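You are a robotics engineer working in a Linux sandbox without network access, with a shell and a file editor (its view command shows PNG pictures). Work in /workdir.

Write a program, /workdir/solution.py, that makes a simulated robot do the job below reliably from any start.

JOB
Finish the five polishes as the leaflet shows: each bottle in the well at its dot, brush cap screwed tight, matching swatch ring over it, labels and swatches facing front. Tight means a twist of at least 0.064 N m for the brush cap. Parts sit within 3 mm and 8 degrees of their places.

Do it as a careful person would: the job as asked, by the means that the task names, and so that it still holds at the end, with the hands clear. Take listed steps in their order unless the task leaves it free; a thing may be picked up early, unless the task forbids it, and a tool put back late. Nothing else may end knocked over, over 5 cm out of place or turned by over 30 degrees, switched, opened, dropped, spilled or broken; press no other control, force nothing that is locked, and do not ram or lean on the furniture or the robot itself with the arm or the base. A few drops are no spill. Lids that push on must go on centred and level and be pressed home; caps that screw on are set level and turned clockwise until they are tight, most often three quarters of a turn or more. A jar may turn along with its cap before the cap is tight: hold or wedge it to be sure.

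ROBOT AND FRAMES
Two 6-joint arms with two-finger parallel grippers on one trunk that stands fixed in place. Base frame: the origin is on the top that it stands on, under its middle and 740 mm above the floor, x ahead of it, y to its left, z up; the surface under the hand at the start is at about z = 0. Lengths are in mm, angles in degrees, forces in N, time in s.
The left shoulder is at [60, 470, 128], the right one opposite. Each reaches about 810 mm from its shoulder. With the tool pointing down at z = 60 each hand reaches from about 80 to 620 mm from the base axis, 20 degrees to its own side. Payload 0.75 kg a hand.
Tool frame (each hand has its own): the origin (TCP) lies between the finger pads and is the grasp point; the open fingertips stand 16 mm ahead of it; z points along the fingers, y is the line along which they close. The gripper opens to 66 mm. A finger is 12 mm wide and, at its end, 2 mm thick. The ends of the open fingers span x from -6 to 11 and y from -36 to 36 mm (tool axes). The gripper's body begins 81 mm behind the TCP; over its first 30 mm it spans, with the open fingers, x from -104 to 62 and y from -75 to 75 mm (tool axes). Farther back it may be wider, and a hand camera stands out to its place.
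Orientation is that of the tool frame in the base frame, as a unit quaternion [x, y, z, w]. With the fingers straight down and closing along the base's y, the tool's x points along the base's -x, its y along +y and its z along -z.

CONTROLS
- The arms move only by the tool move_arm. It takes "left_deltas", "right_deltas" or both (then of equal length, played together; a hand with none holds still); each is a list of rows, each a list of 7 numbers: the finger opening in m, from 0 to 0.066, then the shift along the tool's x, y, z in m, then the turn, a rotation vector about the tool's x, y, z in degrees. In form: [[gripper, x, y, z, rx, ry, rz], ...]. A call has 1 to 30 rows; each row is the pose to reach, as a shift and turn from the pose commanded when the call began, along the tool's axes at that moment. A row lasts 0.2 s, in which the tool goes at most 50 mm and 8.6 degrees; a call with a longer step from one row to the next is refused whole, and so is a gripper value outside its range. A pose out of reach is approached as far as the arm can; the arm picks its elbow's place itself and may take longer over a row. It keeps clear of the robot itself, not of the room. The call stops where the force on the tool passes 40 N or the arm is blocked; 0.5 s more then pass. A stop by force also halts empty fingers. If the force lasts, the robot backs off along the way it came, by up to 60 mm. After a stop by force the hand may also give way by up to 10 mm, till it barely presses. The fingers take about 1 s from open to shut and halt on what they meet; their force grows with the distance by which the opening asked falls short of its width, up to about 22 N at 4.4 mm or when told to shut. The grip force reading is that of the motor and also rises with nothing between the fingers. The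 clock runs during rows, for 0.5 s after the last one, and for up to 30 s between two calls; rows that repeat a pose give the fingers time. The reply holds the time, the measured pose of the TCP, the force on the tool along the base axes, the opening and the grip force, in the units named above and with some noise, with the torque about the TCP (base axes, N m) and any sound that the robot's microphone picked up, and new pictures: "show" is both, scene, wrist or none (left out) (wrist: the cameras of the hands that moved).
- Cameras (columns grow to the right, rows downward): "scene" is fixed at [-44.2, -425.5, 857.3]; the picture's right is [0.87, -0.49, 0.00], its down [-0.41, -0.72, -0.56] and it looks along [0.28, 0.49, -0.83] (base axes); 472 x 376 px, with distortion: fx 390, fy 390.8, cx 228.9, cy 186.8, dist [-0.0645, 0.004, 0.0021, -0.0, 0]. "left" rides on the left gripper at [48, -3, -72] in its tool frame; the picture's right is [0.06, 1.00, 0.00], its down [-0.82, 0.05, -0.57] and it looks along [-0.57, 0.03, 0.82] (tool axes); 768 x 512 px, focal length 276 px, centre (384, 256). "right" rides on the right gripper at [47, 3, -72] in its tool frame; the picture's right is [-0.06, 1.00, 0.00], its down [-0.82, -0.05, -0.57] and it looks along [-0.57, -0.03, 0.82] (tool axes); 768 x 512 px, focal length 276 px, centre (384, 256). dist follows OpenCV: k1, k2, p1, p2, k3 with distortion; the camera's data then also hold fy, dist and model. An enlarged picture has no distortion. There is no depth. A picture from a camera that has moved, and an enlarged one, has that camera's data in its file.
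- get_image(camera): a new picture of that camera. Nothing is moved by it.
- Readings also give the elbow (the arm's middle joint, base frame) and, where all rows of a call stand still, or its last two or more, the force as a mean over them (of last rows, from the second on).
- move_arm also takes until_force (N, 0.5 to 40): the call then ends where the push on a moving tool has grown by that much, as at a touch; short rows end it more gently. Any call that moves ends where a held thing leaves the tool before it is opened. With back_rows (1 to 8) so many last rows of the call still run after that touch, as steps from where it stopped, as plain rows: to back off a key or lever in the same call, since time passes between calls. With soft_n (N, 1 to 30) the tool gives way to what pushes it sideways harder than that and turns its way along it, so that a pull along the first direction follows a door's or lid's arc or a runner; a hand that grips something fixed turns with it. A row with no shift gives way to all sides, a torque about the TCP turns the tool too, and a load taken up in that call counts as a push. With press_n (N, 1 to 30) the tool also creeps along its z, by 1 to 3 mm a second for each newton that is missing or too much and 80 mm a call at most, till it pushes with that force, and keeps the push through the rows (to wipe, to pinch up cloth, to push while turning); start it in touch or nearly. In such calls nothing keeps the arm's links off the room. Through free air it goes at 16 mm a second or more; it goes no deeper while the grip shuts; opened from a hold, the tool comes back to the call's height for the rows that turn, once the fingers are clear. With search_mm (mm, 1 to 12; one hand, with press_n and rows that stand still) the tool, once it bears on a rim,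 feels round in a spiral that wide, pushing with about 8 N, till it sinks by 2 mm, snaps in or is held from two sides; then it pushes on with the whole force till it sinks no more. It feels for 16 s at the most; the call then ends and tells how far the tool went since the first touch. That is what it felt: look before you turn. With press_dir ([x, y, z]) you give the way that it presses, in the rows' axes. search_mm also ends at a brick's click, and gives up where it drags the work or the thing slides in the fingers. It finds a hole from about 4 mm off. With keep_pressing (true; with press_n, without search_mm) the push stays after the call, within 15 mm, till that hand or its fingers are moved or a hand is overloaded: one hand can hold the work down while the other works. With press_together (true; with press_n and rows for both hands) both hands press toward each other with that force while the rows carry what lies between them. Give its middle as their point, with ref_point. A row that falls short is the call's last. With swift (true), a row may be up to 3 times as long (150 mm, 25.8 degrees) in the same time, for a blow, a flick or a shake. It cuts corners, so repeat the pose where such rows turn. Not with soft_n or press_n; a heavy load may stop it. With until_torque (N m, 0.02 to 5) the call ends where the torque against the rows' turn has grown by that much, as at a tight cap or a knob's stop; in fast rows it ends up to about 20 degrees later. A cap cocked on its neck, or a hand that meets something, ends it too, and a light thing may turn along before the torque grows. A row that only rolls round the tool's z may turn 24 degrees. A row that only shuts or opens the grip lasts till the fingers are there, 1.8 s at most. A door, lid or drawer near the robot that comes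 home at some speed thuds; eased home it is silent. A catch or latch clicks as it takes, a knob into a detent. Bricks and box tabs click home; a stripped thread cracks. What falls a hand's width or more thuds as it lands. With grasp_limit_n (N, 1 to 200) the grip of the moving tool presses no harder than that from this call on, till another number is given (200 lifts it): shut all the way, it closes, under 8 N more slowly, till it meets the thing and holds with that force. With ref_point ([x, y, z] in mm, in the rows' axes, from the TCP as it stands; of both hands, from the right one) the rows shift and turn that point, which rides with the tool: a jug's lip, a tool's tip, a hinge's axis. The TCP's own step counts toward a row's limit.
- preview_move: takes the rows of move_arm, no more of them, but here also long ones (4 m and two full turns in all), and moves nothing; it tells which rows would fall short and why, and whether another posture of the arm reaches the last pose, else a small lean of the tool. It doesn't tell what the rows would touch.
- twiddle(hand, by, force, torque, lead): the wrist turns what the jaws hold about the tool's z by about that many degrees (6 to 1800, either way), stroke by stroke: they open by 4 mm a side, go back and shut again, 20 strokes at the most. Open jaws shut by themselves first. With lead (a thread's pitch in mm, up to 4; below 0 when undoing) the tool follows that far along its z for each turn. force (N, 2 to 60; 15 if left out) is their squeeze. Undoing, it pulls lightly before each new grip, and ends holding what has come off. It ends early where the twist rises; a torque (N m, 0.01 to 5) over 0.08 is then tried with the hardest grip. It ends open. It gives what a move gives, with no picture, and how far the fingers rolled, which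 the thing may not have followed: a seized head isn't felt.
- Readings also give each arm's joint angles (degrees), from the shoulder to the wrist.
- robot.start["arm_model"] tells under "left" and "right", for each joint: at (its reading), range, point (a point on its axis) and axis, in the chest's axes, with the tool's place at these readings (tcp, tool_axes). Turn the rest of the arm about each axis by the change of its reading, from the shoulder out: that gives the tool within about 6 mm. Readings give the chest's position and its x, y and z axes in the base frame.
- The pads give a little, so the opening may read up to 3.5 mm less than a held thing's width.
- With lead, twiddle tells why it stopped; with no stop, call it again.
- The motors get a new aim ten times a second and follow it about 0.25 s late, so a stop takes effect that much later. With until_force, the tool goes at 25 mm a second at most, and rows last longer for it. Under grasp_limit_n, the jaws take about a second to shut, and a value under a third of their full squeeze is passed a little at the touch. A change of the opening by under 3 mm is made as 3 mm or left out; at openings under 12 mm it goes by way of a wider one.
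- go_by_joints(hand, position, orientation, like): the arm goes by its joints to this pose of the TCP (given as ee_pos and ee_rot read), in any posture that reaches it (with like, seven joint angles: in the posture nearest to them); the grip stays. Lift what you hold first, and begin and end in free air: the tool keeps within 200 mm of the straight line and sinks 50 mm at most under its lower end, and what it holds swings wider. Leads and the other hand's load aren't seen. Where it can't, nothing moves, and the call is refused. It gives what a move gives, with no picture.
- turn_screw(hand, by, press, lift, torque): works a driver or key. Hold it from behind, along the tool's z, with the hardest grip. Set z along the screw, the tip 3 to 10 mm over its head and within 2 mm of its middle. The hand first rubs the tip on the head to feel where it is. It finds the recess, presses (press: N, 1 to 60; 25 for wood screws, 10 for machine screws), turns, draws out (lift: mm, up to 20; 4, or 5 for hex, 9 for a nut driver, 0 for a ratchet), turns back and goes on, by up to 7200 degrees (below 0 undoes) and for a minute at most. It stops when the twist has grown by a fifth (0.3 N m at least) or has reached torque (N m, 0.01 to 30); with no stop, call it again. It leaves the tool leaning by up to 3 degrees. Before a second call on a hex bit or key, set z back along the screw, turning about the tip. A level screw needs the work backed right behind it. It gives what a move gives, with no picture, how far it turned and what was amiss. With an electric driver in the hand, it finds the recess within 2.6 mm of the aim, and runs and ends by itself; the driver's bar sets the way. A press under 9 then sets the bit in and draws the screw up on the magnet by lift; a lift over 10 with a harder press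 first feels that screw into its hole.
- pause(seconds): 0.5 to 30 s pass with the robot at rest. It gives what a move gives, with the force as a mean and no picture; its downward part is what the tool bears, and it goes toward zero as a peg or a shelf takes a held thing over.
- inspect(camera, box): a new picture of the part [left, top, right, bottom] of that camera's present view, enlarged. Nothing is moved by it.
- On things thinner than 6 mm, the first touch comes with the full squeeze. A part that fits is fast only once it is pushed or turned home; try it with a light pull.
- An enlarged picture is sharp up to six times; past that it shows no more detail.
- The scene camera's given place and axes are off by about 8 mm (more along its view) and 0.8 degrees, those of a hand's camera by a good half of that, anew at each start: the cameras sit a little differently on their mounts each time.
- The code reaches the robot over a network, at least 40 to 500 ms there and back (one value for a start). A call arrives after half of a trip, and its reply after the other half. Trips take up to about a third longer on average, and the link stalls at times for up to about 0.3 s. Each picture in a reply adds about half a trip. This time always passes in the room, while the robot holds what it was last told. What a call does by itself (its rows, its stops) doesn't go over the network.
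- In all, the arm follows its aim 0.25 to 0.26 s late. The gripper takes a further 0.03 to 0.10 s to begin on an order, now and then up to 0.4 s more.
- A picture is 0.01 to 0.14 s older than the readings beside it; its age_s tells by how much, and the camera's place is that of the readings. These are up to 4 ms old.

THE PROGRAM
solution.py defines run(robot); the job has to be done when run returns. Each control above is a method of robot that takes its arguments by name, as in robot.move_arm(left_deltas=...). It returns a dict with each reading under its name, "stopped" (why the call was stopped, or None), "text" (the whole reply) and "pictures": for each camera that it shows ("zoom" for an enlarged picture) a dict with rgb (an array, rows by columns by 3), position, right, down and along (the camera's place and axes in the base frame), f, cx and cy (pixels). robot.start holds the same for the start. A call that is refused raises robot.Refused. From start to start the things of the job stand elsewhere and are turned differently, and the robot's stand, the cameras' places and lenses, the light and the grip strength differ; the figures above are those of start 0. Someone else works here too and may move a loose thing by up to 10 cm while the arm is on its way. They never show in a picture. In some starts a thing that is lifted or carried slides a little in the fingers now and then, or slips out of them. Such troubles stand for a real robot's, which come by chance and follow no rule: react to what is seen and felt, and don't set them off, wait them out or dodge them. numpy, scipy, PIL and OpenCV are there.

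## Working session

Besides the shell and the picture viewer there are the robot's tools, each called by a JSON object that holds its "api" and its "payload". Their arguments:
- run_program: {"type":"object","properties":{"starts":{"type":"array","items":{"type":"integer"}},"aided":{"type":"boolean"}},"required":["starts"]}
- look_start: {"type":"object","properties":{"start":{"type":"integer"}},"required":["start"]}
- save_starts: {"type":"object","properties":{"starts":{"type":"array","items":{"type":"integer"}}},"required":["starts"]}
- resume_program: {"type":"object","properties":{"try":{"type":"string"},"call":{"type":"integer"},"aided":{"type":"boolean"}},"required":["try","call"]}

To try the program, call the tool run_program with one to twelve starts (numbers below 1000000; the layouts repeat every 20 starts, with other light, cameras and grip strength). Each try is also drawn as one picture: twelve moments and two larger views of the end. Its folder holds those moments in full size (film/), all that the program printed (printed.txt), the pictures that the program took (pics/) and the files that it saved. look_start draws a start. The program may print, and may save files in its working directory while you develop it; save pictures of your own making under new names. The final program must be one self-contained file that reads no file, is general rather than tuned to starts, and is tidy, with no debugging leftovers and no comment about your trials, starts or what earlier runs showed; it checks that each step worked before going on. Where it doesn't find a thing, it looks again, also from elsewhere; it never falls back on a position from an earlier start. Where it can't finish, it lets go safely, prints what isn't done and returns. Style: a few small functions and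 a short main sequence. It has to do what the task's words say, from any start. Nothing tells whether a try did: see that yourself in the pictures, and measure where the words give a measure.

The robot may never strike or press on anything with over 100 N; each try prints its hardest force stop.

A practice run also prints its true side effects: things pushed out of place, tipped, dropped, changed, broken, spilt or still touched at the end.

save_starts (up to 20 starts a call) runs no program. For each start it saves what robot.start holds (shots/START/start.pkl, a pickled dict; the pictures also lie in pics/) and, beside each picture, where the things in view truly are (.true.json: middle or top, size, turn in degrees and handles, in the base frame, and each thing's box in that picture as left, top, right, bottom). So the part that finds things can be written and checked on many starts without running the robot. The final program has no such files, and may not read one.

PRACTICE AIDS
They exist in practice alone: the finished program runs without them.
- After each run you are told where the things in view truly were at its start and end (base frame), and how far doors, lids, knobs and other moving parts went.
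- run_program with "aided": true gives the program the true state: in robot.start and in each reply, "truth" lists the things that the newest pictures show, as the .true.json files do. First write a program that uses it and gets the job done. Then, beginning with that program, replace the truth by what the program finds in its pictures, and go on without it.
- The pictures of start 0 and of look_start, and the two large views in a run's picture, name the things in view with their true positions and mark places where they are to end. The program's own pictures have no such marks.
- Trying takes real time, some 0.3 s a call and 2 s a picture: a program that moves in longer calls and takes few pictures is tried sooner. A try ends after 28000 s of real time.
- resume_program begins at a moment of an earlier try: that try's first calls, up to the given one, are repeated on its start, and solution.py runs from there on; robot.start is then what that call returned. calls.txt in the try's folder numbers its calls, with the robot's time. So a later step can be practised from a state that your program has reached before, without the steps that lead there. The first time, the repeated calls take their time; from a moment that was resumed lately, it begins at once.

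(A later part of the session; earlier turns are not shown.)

```bash
cd /workdir && cat src/d_bench.py
```

```text
# ---------------------------------------------------------------- the bench and what stands on it

SURE = .6
LUCK = np.random.default_rng(0)


class Part:
    """A bottle, cap or ring. Its pose is None while it is still to be found."""

    def __init__(self, shape, colour, near):
        self.shape, self.colour, self.pose, self.near = shape, colour, None, near
        self.astray, self.front_known = False, shape is not Bottle

    def __str__(self):
        return f"{self.colour} {self.shape.name}"

    @property
    def middle(self):
        return put(self.pose, (0, 0, self.shape.height / 2))

    @property
    def lies(self):
        return tilt_of(self.pose) > 45

    @property
    def opening(self):
        return self.shape.width + (8 if self.lies and self.shape is Cap else 12)

    def lose(self, near):
        self.pose, self.near, self.astray, self.front_known = None, near[:2], True, self.shape is not Bottle

    def holds(self):
        shape = self.shape
        if not self.lies:
            return [grasp(shape, turn, lean, shape.pad) for lean in shape.leans for turn in shape.turns]
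        holds = [grasp(shape, turn, lean, (3, 0, 8)) for lean in shape.lying_leans for turn in (0, 90, 180, 270)]
        return [hold for hold in holds if tilt_of(self.pose @ hold @ DOWN) < 55 and abs((self.pose @ hold)[2, 1]) < .4]

    def tool(self, hold):
        """Where the tool goes to take the part. Beside a lying part the fingers stay above the ground."""
        tool = self.pose @ hold
        sunk = self.middle[2] - self.shape.width / 2 - put(tool, Fingers.bulk(self.opening))[:, 2].min()
        return tool @ frame((0, 0, max(sunk, 0) / tool[2, 2])) if self.lies else tool

    def approach(self, arm, hold, boxes):
        """The easiest way to get the fingers round the part, as (cost, tool). Round a cap they may roll off a wall."""
        may_roll = self.lies and self.shape is Cap and tilt_of(self.pose @ hold @ DOWN) < 15
        tools = [self.tool(spin(roll) @ hold) for roll in ((0, 12, -12, 23, -23) if may_roll else [0])]
        tools = [frame(4 * overhang(tool)) @ tool for tool in tools]
        load = put(inv(hold), self.shape.corners)
        squeeze = 8 if may_roll else 3
        return min(((strain(arm, tool, self.opening, boxes, load, squeeze), tool) for tool in tools), key=cost_of)


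class Polish:
    def __init__(self, index, colour):
        self.index, self.colour, self.fault = index, colour, None
        self.bottle, self.cap, self.ring = Part(Bottle, colour, (280, 310)), None, Part(Ring, colour, (280, -280))


def box(pose, corners):
    low, high = np.min(corners, axis=0), np.max(corners, axis=0)
    return inv(pose @ frame((low + high) / 2)), (high - low) / 2


def cost_of(way):
    return way[0]


def overhang(tool):
    """The level way from the higher finger to the lower one, times the sine of the hand's roll."""
    return -tool[:3, 1] * (1, 1, 0) * tool[2, 1]


def grasp(shape, turn, lean, pad):
    """The tool's pose in the frame of the part that it holds. It leans toward the side of its camera."""
    tool = spin(turn) @ DOWN @ frame(turn=(0, -lean, 0)) @ frame(np.negative(pad))
    return raised(tool, shape.tips - put(tool, Fingers.corners(0)[1:3])[:, 2].min())


def strain(arm, tool, opening, boxes, load, squeeze=3):
    """What speaks against the hand's going there: tight joints, little room and a lean. Infinite if it can't."""
    leeway = arm.leeway(tool)
    leeway = leeway if leeway < 0 else min(leeway, arm.leeway(arm.aloft(tool, load)))
    if leeway < 0:
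        return np.inf
    bulk = Fingers.bulk(opening)
    points = put(tool, bulk)
    room = (abs(points @ boxes[0][:, :3, :3].transpose(0, 2, 1) + boxes[0][:, None, :3, 3]) - boxes[1]).max(2).min()
    room = min(room, points[bulk[:, 2] < -40, 2].min() - BOARD)
    return np.inf if room < -squeeze else max(0, 14 - leeway) + 3 * max(0, 7 - room) + .2 * tilt_of(tool @ DOWN)


def easiest_end(arm, shape, start, hold, goals, boxes):
    """Of the goals, given as (cost, pose), the one that is easiest to take a held part to."""
    load = put(inv(hold), shape.corners)
    ends = [(cost + strain(arm, goal @ hold, shape.width + 8, boxes, load) + arm.doubt * LUCK.random()
             + abs(arm.joints(goal @ hold)[5] - arm.joints(start)[5]) / 90, goal) for cost, goal in goals]
    for cost, goal in sorted(ends, key=cost_of)[:3]:
        if cost < np.inf and arm.journey(start, goal @ hold, load) is not None:
            return cost, goal
    return np.inf, None


class Bench:
    """What is known of the table, and the ways to look at it."""

    def __init__(self, robot):
        self.rack = self.holder = None
        self.left, self.right = self.arms = Arm(robot, "left", self.headroom), Arm(robot, "right", self.headroom)
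        self.polishes = [Polish(index, colour) for index, colour in enumerate(Rack.colours)]
        self.bottles = [polish.bottle for polish in self.polishes]
        self.rings = [polish.ring for polish in self.polishes]
        self.caps = [Part(Cap, "gold", (280, -280)) for _ in self.polishes]
        self.parts = self.bottles + self.caps + self.rings

    def well(self, polish, height=0):
        return self.rack @ frame(Rack.wells[polish.index] + (0, 0, height))

    def resting(self):
        return [part for part in self.parts if part.pose is not None and part not in (self.left.held, self.right.held)]

    def headroom(self):
        tops = [part.pose[2, 3] + part.shape.height for part in self.resting() if part.shape is Cap]
        return max([60, *tops]) + 13

    def obstacles(self, apart_from=None):
        """Boxes round the camera pole, the arms' stands, the leaflet behind the rack and everything seen."""
        boxes = [box(np.eye(4), [(-45, -45, 0), (45, 45, 900)])] + ([self.holder] if self.holder else [])
        boxes += [box(frame(arm.chain.shoulder), [(-60, -60, -130), (60, 60, 60)]) for arm in self.arms]
        if self.rack is not None:
            foot = max(385, put(self.rack, Rack.wells)[:, 0].max() + 70)
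            boxes += [box(frame((foot, self.rack[1, 3], 0), (0, 20, 0)), [(0, -260, 0), (150, 260, 285)]),
                      box(self.rack, [Rack.half * (-1, -1, 0), Rack.half])]
        boxes += [box(part.pose, solid) for part in self.resting() if part is not apart_from for solid in part.shape.solids]
        return np.array([into for into, _ in boxes]), np.array([[half] for _, half in boxes])

    def plan(self, part, goals):
        """The easiest grasp that takes the part to one of the goals, as (cost, arm, hold)."""
        boxes, best = self.obstacles(part), (np.inf, None, None)
        picks = [(part.approach(arm, hold, boxes)[0] + arm.doubt * LUCK.random(), arm, hold)
                 for arm in self.arms for hold in part.holds()]
        for cost, arm, hold in sorted(picks, key=cost_of):
            if cost + (0 if part.lies else .2 * tilt_of(hold @ DOWN)) + 1 < best[0]:
                cost += easiest_end(arm, part.shape, part.tool(hold), hold, goals, boxes)[0]
                best = min(best, (cost, arm, hold), key=cost_of)
        return best

    def free_places(self, part, tilt):
        """Poses in which the part, tilted by so much, has the table to itself; the nearest come first."""
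        intos, halves = self.obstacles(part)
        stance = lying(0, tilt) @ frame(-part.shape.corners.mean(0))
        stance = raised(stance, -put(stance, part.shape.corners)[:, 2].min())
        spots = sorted(grid((130, 185), (0, -70, 70, -150, 150), [0]), key=lambda spot: norm(spot - part.middle))
        return [frame(spot, (0, 0, yaw)) @ stance for spot in spots for yaw in range(0, 360, 45 if tilt else 90)
                if (abs(intos @ (*spot, 1))[:, :3] - halves[:, 0]).max(1).min() > 38]

    def stages(self, part, goals):
        """The goals; then places to stand the part on the way there; then places to lay it on the way to those."""
        yield goals if part.front_known else []
        for tilt in {Bottle: (0, 90), Cap: (90,), Ring: (0,)}[part.shape]:
            there, places = copy.copy(part), []
            for there.pose in self.free_places(part, tilt)[:40]:
                places.append((min(self.plan(there, goals)[0], 200) + abs(there.pose[1, 3]) / 15, there.pose))
            yield places
            goals = places

    def park(self, arm):
        rest = frame((250, 400 * arm.sign, 210)) @ DOWN
        if norm((arm.pose - rest)[:3, 3]) > 30:
            arm.travel(rest)

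    def go(self, arm, tool):
        """Takes the arm there, once the other one is out of its way."""
        other = self.right if arm is self.left else self.left
        if other.pose[1, 3] * other.sign < 290 or norm((other.pose - tool)[:2, 3]) < 280:
            self.park(other)
        arm.travel(arm.within_reach(tool))

    def look_at(self, arm, point, height, yaws=(0, 45, -45, 90, -90), lean=0):
        """A view of the point from above, with the first of these yaws that the hand has room for; or None."""
        arm.opening = arm.opening if arm.held else Fingers.open
        for yaw in yaws:
            tool = frame(point, (0, 0, yaw)) @ DOWN @ frame(turn=(0, -lean, 0)) @ frame((0, 0, -height))
            tool = arm.within_reach(arm.aloft(tool, arm.load))
            if strain(arm, tool, Fingers.open, self.obstacles(), arm.load) < 25 and arm.journey(arm.pose, tool, arm.load):
                self.go(arm, tool)
                return arm.look()
        return None

    def look_at_front(self, polish):
        """A close view of the polish, if possible from the side of the dots."""
        well = level(self.well(polish))
        arm = min(self.arms, key=lambda arm: norm(arm.chain.shoulder - well[:3, 3]))
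        for yaw in (0, 25, -25, 50, -50, 90, -90, 180):
            side = well @ spin(90 + yaw)
            if self.look_at(arm, put(side, (-25, 0, 0)), 120, [yaw_of(side)]):
                return arm.look(put(well, (0, 0, Bottle.neck)), 2.5)
        raise Trouble("the hand can't get a view of the polish")

    def unhidden(self, view, part=None):
        """The view less the known parts, or less those that are nearer than this part."""
        def distance(other):
            return norm(put(other.pose, (0, 0, other.shape.height)) - view.camera[:3, 3])

        others = [other for other in self.parts if other.pose is not None and other is not part
                  and (part is None or distance(other) < distance(part))]
        return view.without(put(other.pose, solid) for other in others for solid in other.shape.solids
                            if view.scale(other.middle) < view.focal / 30)

    def see(self, view, part, reach=5, poses=()):
        """Updates the part's pose from the view. Tells whether it is still about where it was."""
        in_rack = (abs(put(inv(self.rack), part.pose[:3, 3])) < Rack.half + 40).all() and not part.lies
        paint = None if in_rack and part.shape is Ring else view.paint(part.colour, 0 if part.shape is Cap else 12)
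        pose, fit = track(self.unhidden(view, part), part.shape, paint, [part.pose, *poses], reach,
                          LOOSE if in_rack else STANDING, Rack.half[2] + 1 if in_rack else -np.inf, .3)
        DBG.note('see', part, fit, offset(part.pose, pose))  #DBG
        part.pose = pose if fit > .45 else part.pose
        return fit > .45

    def see_label(self, view, bottle):
        """Turns the bottle's pose so that its front is the face that shows the label, if one does."""
        for turn in () if bottle.lies else (0, 90, 180, 270):
            if label_share(self.unhidden(view, bottle), bottle.pose @ spin(turn)) > .55:
                bottle.pose, bottle.front_known = bottle.pose @ spin(turn), True
                return

    def see_rack(self, view):
        """Updates the rack's pose from the view. Tells whether it is still about where it was."""
        view = self.unhidden(view)
        pose = match(view, Rack, [self.rack @ spin(a) for a in span(2, 1)], grid(span(7, .7), span(7, .7), [0]))
        pose, fit = refine(view, Rack, pose, (3, 3, 2, .5, .5, 2), least=.13)
        DBG.fit(view, Rack, pose, fit, -9)  #DBG
        DBG.note('see rack', fit, offset(self.rack, pose))  #DBG
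        if fit > .5:
            self.move_rack(pose)
        return fit > .5

    def move_rack(self, pose):
        """Enters the rack's new pose. The parts that it holds go with it."""
        for part in self.resting():
            if (abs(put(inv(self.rack), part.pose[:3, 3]))[:2] < Rack.half[:2]).all():
                part.pose = level(pose) @ inv(level(self.rack)) @ part.pose
        self.rack = pose

    def search_rack(self, arm):
        """Looks over the middle of the table. Gives (joints, view, rack's pose)."""
        for y, x in grid((60, 150, 0), (280, 350, 210)):
            view = self.look_at(arm, (x, y * arm.sign, 0), 260)
            rack, fit = spot_rack(self.unhidden(view)) if view else (None, 0)
            if fit > SURE:
                return arm.q, view, rack
        raise Trouble("the rack is nowhere to be seen")

    def calibrate(self, arm):
        """Looks at the rack from several sides, which tells where hand and camera truly are."""
        sightings = [self.search_rack(arm)]
        rack = sightings[0][2]
        near_end = min(put(rack, [(-45, 0, 0), (45, 0, 0)]), key=lambda point: -point[1] * arm.sign) * (1, 1, 0)
        for height, yaw, lean in ((150, 0, 0), (125, -55, 0), (140, 50, 0), (130, 0, 20), (180, -25, 10), (180, 25, 0)):
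            view = self.look_at(arm, near_end + (12, 0, 0), height, [yaw * arm.sign], lean)
            if view:
                pose, fit = spot_rack(view)
                sightings.append((arm.q, view, pose if fit > .75 else None))
            if sum(pose is not None for _, _, pose in sightings) == 5:
                break
        rack = arm.calibrate(sightings)
        if self.rack is None or norm(offset(self.rack, rack) / (45, 45, 45, 6, 6, 6)) > 1:
            self.rack = rack
        arm.stand = self.rack @ inv(rack) @ arm.stand
        DBG.note('calibrated', arm.side, len(sightings), arm.errors, (arm.mount - arm.given_mount)[:3, 3], offset(np.eye(4), arm.stand), rack[:2, 3], yaw_of(rack))  #DBG

    def search(self, parts):
        """Looks over the table till these parts are found, beginning where they are most likely to be."""
        missing = [part for part in parts if part.pose is None]
        if not missing:
            return
        near = np.add(missing[0].near, (-20, 0))
        others = sorted(grid((160, 260, 360), span(420, 140)), key=lambda point: norm(point - near))
        for x, y in [near, *others]:
            arm = self.left if y > 0 else self.right
            view = self.look_at(arm, (x, y, 0), 200)
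            if view:
                self.note_parts(view, missing)
                for part in [part for part in missing if part.pose is None and (part.astray or part.shape is Cap)][:1]:
                    self.note_stray(arm, view, part)
            if all(part.pose is not None for part in parts):
                break
        for part in missing:
            part.astray = part.pose is None
        DBG.parts(parts)  #DBG

    def note_parts(self, view, parts):
        """Enters those of the missing parts that the view shows as they rest as a rule, and the labels that it shows."""
        for part in parts:
            if part.pose is None and not part.astray:
                pose, fit = spot(self.unhidden(view), part.shape, part.colour, [part.shape.stance], STANDING, 10)
                DBG.note('spot', part, fit, pose is not None and pose[:3, 3])  #DBG
                part.pose = pose if fit > SURE else None
        for part in parts:
            if part.pose is not None and not part.front_known and self.see(view, part, 4):
                self.see_label(view, part)

    def spot_stray(self, arm, part, point, zoom):
        """The part's pose and fit in an enlarged view of the point, however it lies."""
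        pose, fit = spot(self.unhidden(arm.look(point, zoom)), part.shape, part.colour, part.shape.fallen, FALLEN, 2)
        DBG.note('stray', part, zoom, fit, pose is not None and (pose[:3, 3].round(), round(tilt_of(pose)), round(bearing(pose[:3, 2]))))  #DBG
        return pose, fit

    def note_stray(self, arm, view, part):
        """Looks for the part among the patches of its colour, then at the likeliest from near by, along its length."""
        points = patches(self.unhidden(view), view.paint(part.colour), 25, part.shape.width)
        points = sorted(points, key=lambda point: norm(point[:2] - part.near))[:3]
        pose, fit = max([self.spot_stray(arm, part, point, 4) for point in points], key=lambda hit: hit[1], default=(0, 0))
        if fit < .45:
            return
        middle = put(pose, (0, 0, part.shape.height / 2))
        along = (bearing(pose[:3, 2]) + 90) % 180 - 90 if tilt_of(pose) > 45 else 0
        if self.look_at(arm, middle * (1, 1, 0), 130, (along, along - 180, 0, 45, -45)):
            pose, fit = self.spot_stray(arm, part, middle, 2.5)
            part.pose = pose if fit > .58 else None
        if part.pose is not None and part.astray:
            view = arm.look()
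            for other in self.resting():
                if other is not part and norm(other.middle - part.middle) < 60:
                    self.see(view, other, 8)

    def note_holder(self):
        """The block that the caps stand in runs along their row, and may go on for one more hole at either end."""
        row = sorted((cap.pose[:3, 3] * (1, 1, 0) for cap in self.caps if cap.pose is not None and not cap.lies),
                     key=lambda point: point[1])
        if len(row) > 1:
            along = frame(row[0], (0, 0, bearing(row[-1] - row[0])))
            self.holder = box(along, [(-66, -14.5, 0), (norm(row[-1] - row[0]) + 66, 14.5, HOLDER)])

    def read_label(self, bottle):
        """Looks at the bottle's faces in turn till one shows the label."""
        arm = self.left if bottle.pose[1, 3] > 0 else self.right
        for yaw in sorted(yaw_of(bottle.pose) % 90 + np.arange(-180, 180, 90), key=lambda yaw: -abs(yaw)):
            if bottle.front_known or bottle.lies:
                return
            point = put(frame(bottle.pose[:3, 3], (0, 0, yaw)), (-25, 0, 0))
            view = self.look_at(arm, point, 115, (yaw, yaw + 30, yaw - 30))
            if view:
                self.note_parts(view, [other for other in self.bottles if other.pose is not None])
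```

```bash
cd /workdir && cat src/c_arm.py src/z_dbg.py
```

```text
# ---------------------------------------------------------------- arms

DOWN = frame(turn=(0, 180, 0))
WIDE_OPEN = Fingers.bulk(Fingers.open)


class Trouble(Exception):
    """A step has not gone as it should."""


def camera_of(picture):
    pose = frame(picture["position"])
    pose[:3, :3] = Rotation.from_matrix(np.c_[picture["right"], picture["down"], picture["along"]]).as_matrix()
    return pose


class Chain:
    """An arm's links. Joints: swing, upper arm from the vertical, elbow, forearm roll, wrist bend, tool roll."""
    low, high = np.array([-150, -60, 15, -150, 14, -168]), np.array([150, 79, 149, 150, 121, 168])

    def __init__(self, start, side):
        model = start["arm_model"][side]
        shoulder, elbow, wrist = np.array(model["point"])[[1, 3, 5]]
        self.shoulder = shoulder + start["chest position"]
        self.upper, self.fore, self.hand = norm(np.diff([shoulder, elbow, wrist, model["tcp"]], axis=0), axis=1)

    def pose(self, q):
        return (frame(self.shoulder, (0, 0, q[0])) @ frame(turn=(0, q[1], 0)) @ frame((0, 0, self.upper), (0, q[2], 0))
                @ frame((0, 0, self.fore), (0, 0, q[3])) @ frame(turn=(0, q[4], 0))
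                @ frame((0, 0, self.hand), (0, 0, q[5])))

    def joints(self, pose):
        x, y, z = put(pose, (0, 0, -self.hand)) - self.shoulder
        cosine = (x * x + y * y + z * z - self.upper ** 2 - self.fore ** 2) / (2 * self.upper * self.fore)
        bend = np.arccos(np.clip(cosine, -1, 1))
        lean = np.arctan2(np.hypot(x, y), z) - np.arctan2(self.fore * np.sin(bend), self.upper + self.fore * np.cos(bend))
        arm = np.degrees([np.arctan2(y, x), lean, bend])
        m = (spin(arm[0]) @ frame(turn=(0, arm[1] + arm[2], 0)))[:3, :3].T @ pose[:3, :3]
        return np.r_[arm, np.degrees([np.arctan2(m[1, 2], m[0, 2]), np.arccos(np.clip(m[2, 2], -1, 1)),
                                      np.arctan2(m[2, 1], -m[2, 0])])]

    def play(self, q):
        """How far each joint sags below its aim, and the dead band that friction adds either way."""
        x, y, _ = self.pose(q)[:3, 3] - self.shoulder
        out = np.hypot(x, y) / 500
        return np.array([0, -.95 * out, -.75 * out, 0, 0, 0]), np.array([.11, .8 * out, .42, .19, .26, .1])


class Arm:
    """One arm with its camera. Its poses are true ones: the errors found by calibrate are taken out."""

    def __init__(self, robot, side, headroom):
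        self.robot, self.side, self.sign, self.headroom = robot, side, 1 if side == "left" else -1, headroom
        self.chain = Chain(robot.start, side)
        self.errors, self.stand = np.zeros(6), np.eye(4)
        self.opening, self.held, self.hold, self.doubt = Fingers.open, None, None, 0
        self.read(robot.start)
        aim = self.chain.pose(self.q + self.chain.play(self.q)[0])
        self.aim = self.chain.joints(frame(aim[:3, 3], 5 * np.round(turn_of(aim @ DOWN) / 5)) @ DOWN)
        self.trim = np.zeros((2, 6))
        picture = robot.start["pictures"][side]
        self.given_mount = self.mount = inv(self.chain.pose(self.q)) @ camera_of(picture)
        self.lens = View(picture, np.eye(4))

    def read(self, reply):
        pose = frame(reply[self.side + "_ee_pos"])
        pose[:3, :3] = Rotation.from_quat(reply[self.side + "_ee_rot"]).as_matrix()
        self.q, self.gap, self.reply = self.chain.joints(pose), reply[self.side + "_finger_gap"], reply

    @property
    def pose(self):
        return self.posed(self.q)

    @property
    def carried(self):
        """The pose of the part in the fingers."""
        return self.pose @ inv(self.hold)

    @property
    def load(self):
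        return put(inv(self.hold), self.held.shape.corners) if self.held else np.zeros((0, 3))

    def posed(self, q):
        return self.stand @ self.chain.pose(q + self.errors)

    def joints(self, pose):
        return self.chain.joints(inv(self.stand) @ pose) - self.errors

    def leeway(self, pose):
        """Degrees left to the nearest joint limit; below 0 the pose is out of reach."""
        q = self.joints(pose)
        return min((q - Chain.low).min(), (Chain.high - q).min())

    def within_reach(self, pose):
        """The pose, its tool leaning toward the shoulder by as much as the arm needs to get there."""
        x, y, _ = pose[:3, 3] - self.chain.shoulder
        for lean in range(60):
            leaning = frame(pose[:3, 3], lean * np.array([y, -x, 0]) / np.hypot(x, y)) @ frame(-pose[:3, 3]) @ pose
            if self.joints(leaning)[2] >= Chain.low[2]:
                return leaning
        return pose

    def aloft(self, pose, load):
        """The pose raised till hand and load pass over everything on the table."""
        return raised(pose, max(0, self.headroom() - put(pose, np.vstack([WIDE_OPEN, load]))[:, 2].min()))

    def upright(self, pose, load):
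        """The pose over the same spot with the tool pointing down and its roll at the middle of its range."""
        outward = bearing(pose[:3, 3] - self.chain.shoulder)
        return self.within_reach(self.aloft(frame(pose[:3, 3], (0, 0, outward)) @ DOWN, load))

    def route(self, a, b, step=30):
        """Poses along the straight way from a to b, turning whichever way the wrist allows; None if neither does."""
        turn = b @ inv(a)
        yaw, shift = yaw_of(turn), b[:3, 3] - a[:3, 3]
        lean = turn_of(spin(-yaw) @ turn)
        for yaw in (yaw, yaw - np.copysign(360, yaw)):
            count = int(max(norm(shift) / step, np.hypot(yaw, norm(lean)) / 6.5)) + 1
            poses = [frame(a[:3, 3] + t * shift, (0, 0, t * yaw)) @ frame(turn=t * lean) @ frame(-a[:3, 3]) @ a
                     for t in np.arange(count + 1) / count]
            jumps = abs(np.diff([self.joints(pose) for pose in poses], axis=0)).max()
            if jumps < 30 and min(map(self.leeway, poses[1:])) > min(self.leeway(a), 0) - 6:
                return poses[1:]
        return None

    def journey(self, a, b, load):
        """Poses that lead up from a, across and down to b; None if there is no such way."""
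        start, end = (self.within_reach(self.aloft(pose, load)) for pose in (a, b))
        for via in ([], [start], [end], [start, end]):
            stops = [a, start, *(self.upright(pose, load) for pose in via), end, b]
            legs = [self.route(p, q) for p, q in zip(stops, stops[1:]) if abs(offset(p, q)).max() > .01]
            if None not in legs:
                return sum(legs, [])
        return None

    def travel(self, goal):
        poses = self.journey(self.pose, goal, self.load)
        if poses is None:
            raise Trouble(f"the {self.side} arm finds no way to {goal[:3, 3].round()}")
        self.follow(poses)

    def shift(self, goal, step=30, touching=False):
        """Straight to the goal."""
        self.follow(self.route(self.pose, goal, step) or [], touching)

    def follow(self, poses, touching=False):
        """Takes the tool through the poses, aiming past each by the joints' sag and friction.

        What the joints still lack at the end of a free move trims the next moves in that direction.
        """
        for first in range(0, len(poses), 26):
            before, q, lag, aims, rising = self.q, self.q, self.aim - self.q, [], np.zeros(6, int)
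            for pose in poses[first:first + 26]:
                goal = self.joints(pose)
                sag, band = self.chain.play(goal)
                rising = np.where(abs(goal - q) > .02, goal > q, rising)
                needed = sag + band * (2 * rising - 1) + self.trim[rising, range(6)]
                q, lag = goal, lag + np.clip(abs(goal - q) / .12, 0, 1) * (needed - lag)
                aims.append(q + lag)
            aim = self.aim  #DBG
            self.send(aims)
            DBG.move(self, before, aim, aims, q, touching)  #DBG
            if self.reply["stopped"]:
                raise Trouble(self.reply["stopped"])
            if not touching:
                lack = (q - self.q) * (abs(q - before) > .1)
                self.trim[rising, range(6)] += .45 * np.clip(lack, -.5, .5)
                self.trim = np.clip(self.trim + .4 * np.clip(lack - np.clip(lack, -.5, .5), -1, 1), -2, 2)

    def send(self, aims):
        start, steps = self.chain.pose(self.aim), [np.zeros(6)]
        for self.aim in aims:
            step = offset(start, self.chain.pose(self.aim))
            if norm(step[3:] - steps[-1][3:]) > 8.4 or norm(step[:3] - steps[-1][:3]) > 49:
                steps.append((step + steps[-1]) / 2)
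            steps.append(step)
        self.play_rows(steps[1:])

    def play_rows(self, steps, **options):
        rows = [[self.opening / 1000, *(float(x) / 1000 for x in step[:3]), *map(float, step[3:])] for step in steps]
        self.read(self.robot.move_arm(**{self.side + "_deltas": rows}, **options))
        if self.reply["stopped"]:
            self.aim = self.q + self.chain.play(self.q)[0]

    def settle(self, goal, within, point=(0, 0, 0)):
        """Moves to the goal, a few times if need be, till that point of the tool is this close to its place."""
        for attempt in range(5):
            miss = put(goal, point) - put(self.pose, point)
            if norm(miss[:2]) < within and abs(miss[2]) < 2.5 * within and norm(offset(goal, self.pose)[3:]) < 1:
                break
            self.shift(goal, 8)
        DBG.note('settle', attempt, put(goal, point) - put(self.pose, point))  #DBG

    def steer(self, point, target):
        """The turns of the shoulder and of the wrist that take this point of the tool to the target."""
        def miss(turns):
            return np.r_[put(self.posed(self.q + (0, turns[0], 0, *turns[1:], 0)), point) - target, .2 * turns[1:]]

        turns = least_squares(miss, np.zeros(3)).x
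        return np.array([0, turns[0], 0, 0, 0, 0]), np.array([0, 0, 0, *turns[1:], 0])

    def line_up(self, point, target):
        """Turns the wrist till the shoulder alone can take that point of the tool to the target.

        The big joints move in jerks, so that only one of them at a time keeps to a fine line.
        """
        for attempt in range(4):
            shoulder, wrist = self.steer(point, target)
            if norm((put(self.posed(self.q + shoulder), point) - target)[:2]) < .35:
                break
            self.follow([self.posed(self.q + wrist)])
        DBG.note('lined up', attempt, (put(self.posed(self.q + self.steer(point, target)[0]), point) - target)[:2], 'over', (put(self.pose, point) - target)[2])  #DBG

    def nod(self, rise):
        """Raises or lowers the tool by the shoulder alone."""
        shoulder = self.steer((0, 0, 0), raised(self.pose, rise)[:3, 3])[0]
        self.follow([self.posed(self.q + shoulder * share) for share in (.4, .7, 1)], touching=rise < 0)

    def roll(self, angle, step, **options):
        """Turns the last joint alone. Gives the twist against a clockwise turn, in N m."""
        count = int(abs(angle) / step) + 1
        self.aim = self.aim + (0, 0, 0, 0, 0, angle)
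        self.play_rows([(0, 0, 0, 0, 0, angle * (k + 1) / count) for k in range(count)], **options)
        return self.reply[self.side + "_torque"][2]

    def grip(self, opening, force=200):
        self.opening = opening
        self.play_rows(np.zeros((2, 6)), grasp_limit_n=force)

    def look(self, at=None, zoom=1):
        """A view from the hand's camera. Given points, it is enlarged round them, up to this zoom."""
        if at is None:
            picture = self.robot.get_image(camera=self.side)["pictures"][self.side]
        else:
            size = np.array(self.lens.rgb.shape[1::-1])
            pixels = self.lens.pixels(put(inv(self.pose @ self.mount), np.atleast_2d(at)))
            zoom = np.clip(min(size / (np.ptp(pixels, axis=0) + 30)), 1.1, zoom)
            half = size / zoom / 2
            middle = np.clip((pixels.min(0) + pixels.max(0)) / 2, half, size - half)
            box = [int(edge) for edge in (*(middle - half), *(middle + half))]
            picture = self.robot.inspect(camera=self.side, box=box)["pictures"]["zoom"]
        self.q = self.chain.joints(camera_of(picture) @ inv(self.given_mount))
        view = View(picture, self.pose @ self.mount, zoom)
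        view = view.without(put(self.pose, Fingers.shadow(self.gap) * (1, side, 1)) for side in (1, -1))
        DBG.view(self, view, picture)  #DBG
        return view

    def calibrate(self, sightings):
        """Finds the camera's true mount and the joints' errors from (joints, view, rack's pose) sightings.

        Gives the rack's pose.
        """
        self.mount = inv(spot_fingers([view for _, view, _ in sightings], self.given_mount)) @ self.given_mount
        seen = [(q, inv(view.camera) @ rack) for q, view, rack in sightings if rack is not None]
        rack = on_table(self.chain.pose(seen[0][0]) @ self.mount @ seen[0][1])
        slack = np.r_[1, 1, 1, 3, 3, 3, 40, 40, 3, .5, .5, 10, .4, .4, .8, .2, .2, .2]

        def misfit(x):
            mount, place = self.mount @ frame(x[12:15], x[15:]), rack @ frame(x[6:9], x[9:12])
            misses = [offset(self.chain.pose(q + x[:6]) @ mount, place @ inv(in_view)) for q, in_view in seen]
            return np.r_[(np.array(misses) / (.5, .5, .5, .15, .15, .15)).ravel(), x / slack]

        x = least_squares(misfit, np.zeros(18), loss="soft_l1", f_scale=2).x
        DBG.note('misfit', np.sqrt((misfit(x)[:-18].reshape(-1, 6) ** 2).mean(1)))  #DBG
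        self.errors, place = x[:6], rack @ frame(x[6:9], x[9:12])
        self.stand, self.mount = on_table(place) @ inv(place), self.mount @ frame(x[12:15], x[15:])
        return on_table(place)


import pickle, time, traceback
np.set_printoptions(precision=2, suppress=True, linewidth=200)
class DBG:
    f = open('log.txt', 'w'); views = []; moves = []; last = None; im = None; bench = None; t = 0; calls = 0; pecks = 0; sounds = []
    troubles = 0
    def note(*a):
        if a[0] == '=====' and DBG.troubles > 12: raise RuntimeError('enough troubles')
        DBG.troubles += a[0] == 'TROUBLE'
        print('%4.0f c%d v%d' % (DBG.t, DBG.calls, len(DBG.views) - 1), *[('%.2f' % x if isinstance(x, (float, np.floating)) else x) for x in a], file=DBG.f, flush=True)
    def parts(ps):
        for p in ps: DBG.note(' ', p, None if p.pose is None else (p.pose[:3, 3].round(), round(yaw_of(p.pose)), round(tilt_of(p.pose)), p.front_known))
    def move(arm, before, aim, aims, q, touching):
        DBG.moves.append(dict(side=arm.side, before=before, aim=aim, aims=np.array(aims[-2:]), n=len(aims), goal=q, q=arm.q, touching=touching, t=DBG.t, stopped=arm.reply['stopped'], load=arm.held is not None, F=arm.reply[arm.side + '_force'], trim=arm.trim.copy()))
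        if arm.reply['stopped']: DBG.note('STOPPED', arm.side, arm.reply['stopped'])
    def flush():
        if DBG.last is not None: cv2.imwrite('v%03d.jpg' % (len(DBG.views) - 1), DBG.im, [cv2.IMWRITE_JPEG_QUALITY, 85])
    def view(arm, view, picture):
        DBG.flush(); DBG.last = view.rgb; DBG.im = view.rgb[..., ::-1].copy(); b = DBG.bench
        DBG.views.append(dict(side=arm.side, camera=view.camera, tool=arm.pose, gap=arm.gap, call=DBG.calls, q=arm.q, zoom=view.zoom, lens={k: picture[k] for k in ('f', 'cx', 'cy')}, hold=arm.hold,
            held=arm.held and b.parts.index(arm.held), rack=b.rack, parts=[None if p.pose is None else p.pose.copy() for p in b.parts]))
    def fit(view, shape, pose, fit, floor):
        if view.rgb is not DBG.last or fit < .3: return
        uv = view.trace(pose, visible_edges(view, shape, pose, floor))[0]
        for u in uv[(sample(view.clear, uv) > .5)]: cv2.circle(DBG.im, tuple(int(a * 8) for a in u), 7, (0, 255, 0) if fit > .55 else (255, 128, 0), -1, cv2.LINE_AA, 3)
    def peek(arm):
        q = arm.q; arm.look(arm.pose[:3, 3], 1.5); arm.q = q
class Counted:
    def __init__(s, r): s.r = r; s.start = r.start; s.Refused = r.Refused
    def __getattr__(s, n):
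        def call(**k):
            out = getattr(s.r, n)(**k); DBG.calls += 1; DBG.t = out.get('t', DBG.t)
            for l in out.get('text', '').split('\n'):
                if any(w in l for w in ('sound', 'heard', 'thud', 'crack', 'click', 'out of reach', 'short')): DBG.note('TEXT', l[:160])
            return out
        return call
_run = run
def run(robot):
    try: _run(Counted(robot))
    except Exception: DBG.note(traceback.format_exc()); print(traceback.format_exc()[-600:])
    DBG.flush(); DBG.note('FINISHED cpu', time.process_time()); pickle.dump(dict(views=DBG.views, moves=DBG.moves), open('log.pkl', 'wb'))
```

```bash
cd /workdir && cat src/a_shapes.py
```

```text
"""Finishes five nail polishes: bottles into the rack, brush caps screwed on, swatch rings over them.

Poses are 4 x 4 matrices in the base frame; lengths are in mm and angles in degrees.
"""
import copy
from contextlib import suppress
from functools import cache

import cv2
import numpy as np
from numpy.linalg import inv, norm
from scipy.optimize import least_squares
from scipy.spatial.transform import Rotation


# ---------------------------------------------------------------- geometry

def frame(at=(0, 0, 0), turn=(0, 0, 0)):
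    pose = np.eye(4)
    pose[:3, :3] = cv2.Rodrigues(np.radians(np.array(turn, float)))[0]
    pose[:3, 3] = at
    return pose


def spin(angle):
    return frame(turn=(0, 0, angle))


def raised(pose, height):
    return frame((0, 0, height)) @ pose


def turned(pose, about, yaw):
    return frame(about, (0, 0, yaw)) @ frame(np.negative(about)) @ pose


def bearing(way):
    return np.degrees(np.arctan2(way[1], way[0]))


def put(pose, points):
    return np.asarray(points, float) @ pose[:3, :3].T + pose[:3, 3]


def turn_of(pose):
    return Rotation.from_matrix(pose[:3, :3]).as_rotvec(degrees=True)


def offset(a, b):
    """Shift and turn that lead from pose a to pose b, in a's axes."""
    step = inv(a) @ b
    return np.r_[step[:3, 3], turn_of(step)]


def yaw_of(pose):
    return np.degrees(np.arctan2(pose[1, 0] - pose[0, 1], pose[0, 0] + pose[1, 1]))


def tilt_of(pose):
    return np.degrees(np.arccos(np.clip(pose[2, 2], -1, 1)))


def level(pose):
    """The pose set upright on the spot."""
    return frame(pose[:3, 3], (0, 0, yaw_of(pose)))


def on_table(pose):
    return raised(level(pose), -pose[2, 3])


def grid(*axes):
    return np.stack(np.meshgrid(*axes, indexing="ij"), -1).reshape(-1, len(axes)).astype(float)


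def span(reach, step):
    return np.arange(-(reach // step), reach // step + 1) * step


# ---------------------------------------------------------------- shapes
# Edges are rows of point and direction, in the thing's own frame. Its front is at -y.

BOARD, HOLDER = 6, 38


def hoop(radius, z, count=24, at=(0, 0)):
    angle = np.arange(count) * 2 * np.pi / count
    x, y, zero = np.cos(angle), np.sin(angle), np.zeros(count)
    return np.c_[at[0] + radius * x, at[1] + radius * y, np.add(z, zero), -y, x, zero]


def line(a, b, count):
    a, step = np.array(a, float), np.subtract(b, a)
    return np.c_[a + np.linspace(.1, .9, count)[:, None] * step, np.tile(step / norm(step), (count, 1))]


def oblong(x, y, z, count, at=(0, 0)):
    corners = np.array([[-x, -y, z], [x, -y, z], [x, y, z], [-x, y, z]]) + [*at, 0]
    return np.vstack([line(corners[i - 1], corners[i], count[i % 2]) for i in range(4)])


def rounded_square(half, z):
    corner = hoop(5, z, 12, (half - 5, half - 5))[:4, :3]
    return np.vstack([put(spin(angle), corner) for angle in (0, 90, 180, 270)])


def outline(corners, eye, count):
    """Edges spread evenly along the silhouette of a convex body."""
    rays = corners - eye
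    ahead = rays.mean(0) / norm(rays.mean(0))
    across = np.cross(ahead, (.3, .5, .8))
    flat = rays @ np.c_[across, np.cross(ahead, across)] / (rays @ ahead)[:, None]
    hull = cv2.convexHull(flat.astype("f4") * 1000, returnPoints=False).ravel()
    hull = np.r_[hull, hull[0]]
    way = np.r_[0, np.cumsum(norm(np.diff(flat[hull], axis=0), axis=1))]
    index, share = np.divmod(np.interp((np.arange(count) + .5) * way[-1] / count, way, range(len(way))), 1)
    index = index.astype(int)
    steps = np.diff(corners[hull], axis=0)[index]
    return np.c_[corners[hull][index] + steps * share[:, None], steps / norm(steps, axis=1)[:, None]]


def near_side(edges, eye):
    return edges[((eye - edges[:, :3])[:, :2] * edges[:, :2]).sum(1) > 0]


def standing(height):
    return frame((0, 0, height))


def lying(height, tilt=90):
    return frame((0, 0, height), (tilt, 0, 0))


# A shape lists where its colour shows (painted), how it rests as a rule (stance) and after a fall, and how it is held:
# the spot on the pads that meets its axis, the height of the fingertips, and the tool's turns and leans.


class Bottle:
    name, width, height, neck = "bottle", 30, 36, 47
    body = np.vstack([rounded_square(*ring) for ring in ((12.55, 0), (14.8, 1.8), (14.8, 34.6), (13.5, 36))])
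    solids = body, hoop(6.5, (neck, height) * 6, 12)[:, :3]
    corners = np.vstack(solids)
    painted = hoop(11, height - 3, 12)[:, :3]
    middle, yaws = (0, 0, 26), np.arange(0, 90, 10)
    stance, fallen = standing(BOARD), [standing(10), lying(22), lying(6, 17), lying(6, 17) @ spin(45)]
    pad, tips, turns, leans, lying_leans = (3, 0, 6), 18, np.arange(0, 360, 90), (0, 10, 20), (-42, 46, 52, 90, -90)
    label = grid((-8, -4, 0, 4, 8), [-15.2], (17, 20, 23, 26, 29, 31))

    @staticmethod
    def edges(eye):
        return np.vstack([outline(Bottle.body, eye, 60), hoop(6.08, Bottle.neck), hoop(4.37, Bottle.neck),
                          near_side(hoop(6.08, Bottle.height), eye)])


class LyingBottle(Bottle):
    """The neck tells which way it points."""
    painted, middle = grid((-7, 7), (-7, 7), (7, 13)), (0, 0, 16)

    @staticmethod
    def edges(eye):
        neck = outline(np.vstack([hoop(6.3, z)[:, :3] for z in (Bottle.height, Bottle.neck)]), eye, 40)
        edges = np.vstack([neck, hoop(4.37, Bottle.neck)]) if eye[2] > Bottle.neck + .3 * norm(eye) else neck
        past = (edges[:, 2:3] - Bottle.height) / np.maximum(edges[:, 2:3] - eye[2], 1e-3)
        off_axis = abs(edges[:, :2] + past * (eye[:2] - edges[:, :2])).max(1)
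        return np.vstack([outline(Bottle.body, eye, 60), edges[off_axis > min(14, np.median(off_axis))]])


class Cap:
    name, width, height, brush = "cap", 18, 34, 28
    body = np.vstack([hoop(*ring, 32)[:, :3] for ring in ((9, 0), (9, 31.6), (7.2, height))])
    solids = body, hoop(2.5, (-brush, 0) * 4, 8)[:, :3]
    corners = np.vstack(solids)
    painted = grid((-3, 3), (-3, 3), (12, 22, 32))
    middle, yaws = (0, 0, 22), [0]
    stance = standing(HOLDER)
    fallen = [stance, lying(14), lying(40), lying(25, 115), lying(35, 135), lying(20, 70)]
    pad, tips, turns, leans, lying_leans = (3, 0, 6), 9, np.arange(0, 360, 15), (15, 25, 35, 45, 55), (55, 65, 90, -90, 115)

    @staticmethod
    def edges(eye):
        top = [hoop(7.2, Cap.height, 32)] if eye[2] > Cap.height + 10 else []
        return np.vstack([outline(Cap.body, eye, 56), *top])


class LyingCap(Cap):
    """The stem tells which way it points."""
    stem = np.vstack([hoop(1.4, -15, 12), hoop(1.4, -3, 12)])[:, :3]

    @staticmethod
    def edges(eye):
        return np.vstack([Cap.edges(eye), outline(LyingCap.stem, eye, 20)])


class HeldCap(Cap):
    """The brush tells how it sits in the fingers."""
    tuft = np.vstack([hoop(*ring, 16)[:, :3] for ring in ((2.05, -16), (2.5, -23.5), (.9, -28.3))])

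    @staticmethod
    def edges(eye):
        tuft = outline(HeldCap.tuft, eye, 30)
        return np.vstack([outline(Cap.body, eye, 130), hoop(7.2, Cap.height, 32),
                          tuft[tuft[:, 2] < -9 * (eye[2] + 15) / norm(eye[:2]) - 1]])


class Ring:
    name, width, height = "ring", 27, 9
    egg = np.array([(7 * x * (1 - .2 * z), 0, 12.8 * z) for x, z in hoop(1, 0)[:, :2]])
    body = np.vstack([egg + (0, -13.3, 13), egg + (0, -15.6, 13), .42 * egg + (0, -17.1, 13)])
    solids = np.vstack([hoop(13.5, 0), hoop(13.5, height)])[:, :3], body
    corners = np.vstack(solids)
    painted = grid((-3, 0, 3), [-14.8], (13, 17, 20))
    middle, yaws = (0, -15, 14), np.arange(0, 360, 10)
    stance, fallen = standing(BOARD), [standing(4), standing(21), lying(10, 22), lying(10, -22)]
    pad, tips, turns, leans, lying_leans = (4, 0, 12), 1.5, (75, 90, 105, 255, 270, 285), (0, 10, 20), ()

    @staticmethod
    def edges(eye):
        return np.vstack([hoop(13.5, Ring.height, 36), hoop(9.75, Ring.height, 36),
                          near_side(hoop(13.5, 0), eye), outline(Ring.body, eye, 28)])


class Swatch(Ring):
    """It alone tells how the ring is turned."""

    @staticmethod
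    def edges(eye):
        return outline(Ring.body, eye, 48)


def seen_as(shape, pose):
    return {Bottle: LyingBottle, Cap: LyingCap}.get(shape, shape) if tilt_of(pose) > 45 else shape


class Rack:
    half, floor = np.array([150, 38.4, 21]), 9.3
    colours = ("red", "yellow", "teal", "purple", "pink")
    dots, wells = grid(span(116, 58), [-24.6], [21]), grid(span(116, 58), [6.4], [floor])
    top = np.vstack([hoop(8.7, 21, 24, dot[:2]) for dot in dots] + [oblong(*half, (8, 30))]
                    + [oblong(15.85, 15.85, 21, (6, 6), well[:2]) for well in wells])

    @staticmethod
    def edges(eye):
        return Rack.top


class Fingers:
    """The gripper, in the tool frame."""
    tip, open = 16, 66

    @staticmethod
    def corners(gap):
        """One finger's outline: up its inner edge, across its tip and down its ridge."""
        return np.array([[-10.4, 2.3, -14], [-.83, 0, 16], [9.08, 0, 15.9], [9.08, 1.38, 15.9],
                         [13.16, 9.84, -4.1]]) + (0, gap / 2, 0)

    @staticmethod
    def edges(eye):
        pairs = [Fingers.corners(Fingers.open) * (1, side, 1) for side in (1, -1)]
        return np.vstack([line(c[i], c[i + 1], 14) for c in pairs for i in (0, 1, 3)])

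    @staticmethod
    @cache
    def bulk(gap):
        """Points on the outside of the fingers, the body and the cameras."""
        back = np.array([0, 6, 13, 20, 30, 45, 60])
        fingers = [np.c_[-.8 - .32 * back + x * (9.9 + .52 * back), side * (gap / 2 + y * (1.4 + .42 * back)), 16 - back]
                   for x in (0, .5, 1) for y in (0, 1) for side in (1, -1)]
        return np.vstack(fingers + [grid((40, 62), (-10, 10), (-62, -85)), grid((-28, 28), span(75, 25), (-81, -111)),
                                    grid((-60, -85, -110), span(32, 32), (-109, -153)), hoop(40, -190, 8)[:, :3]])

    @staticmethod
    def shadow(gap):
        """Points round all that one finger hides from the hand's camera."""
        root = np.array([[-34, 8, -88], [-34, 90, -88], [17, 20, -24], [12, 90, -34]]) + (0, gap / 2, 0)
        return np.vstack([Fingers.corners(gap), root])
```

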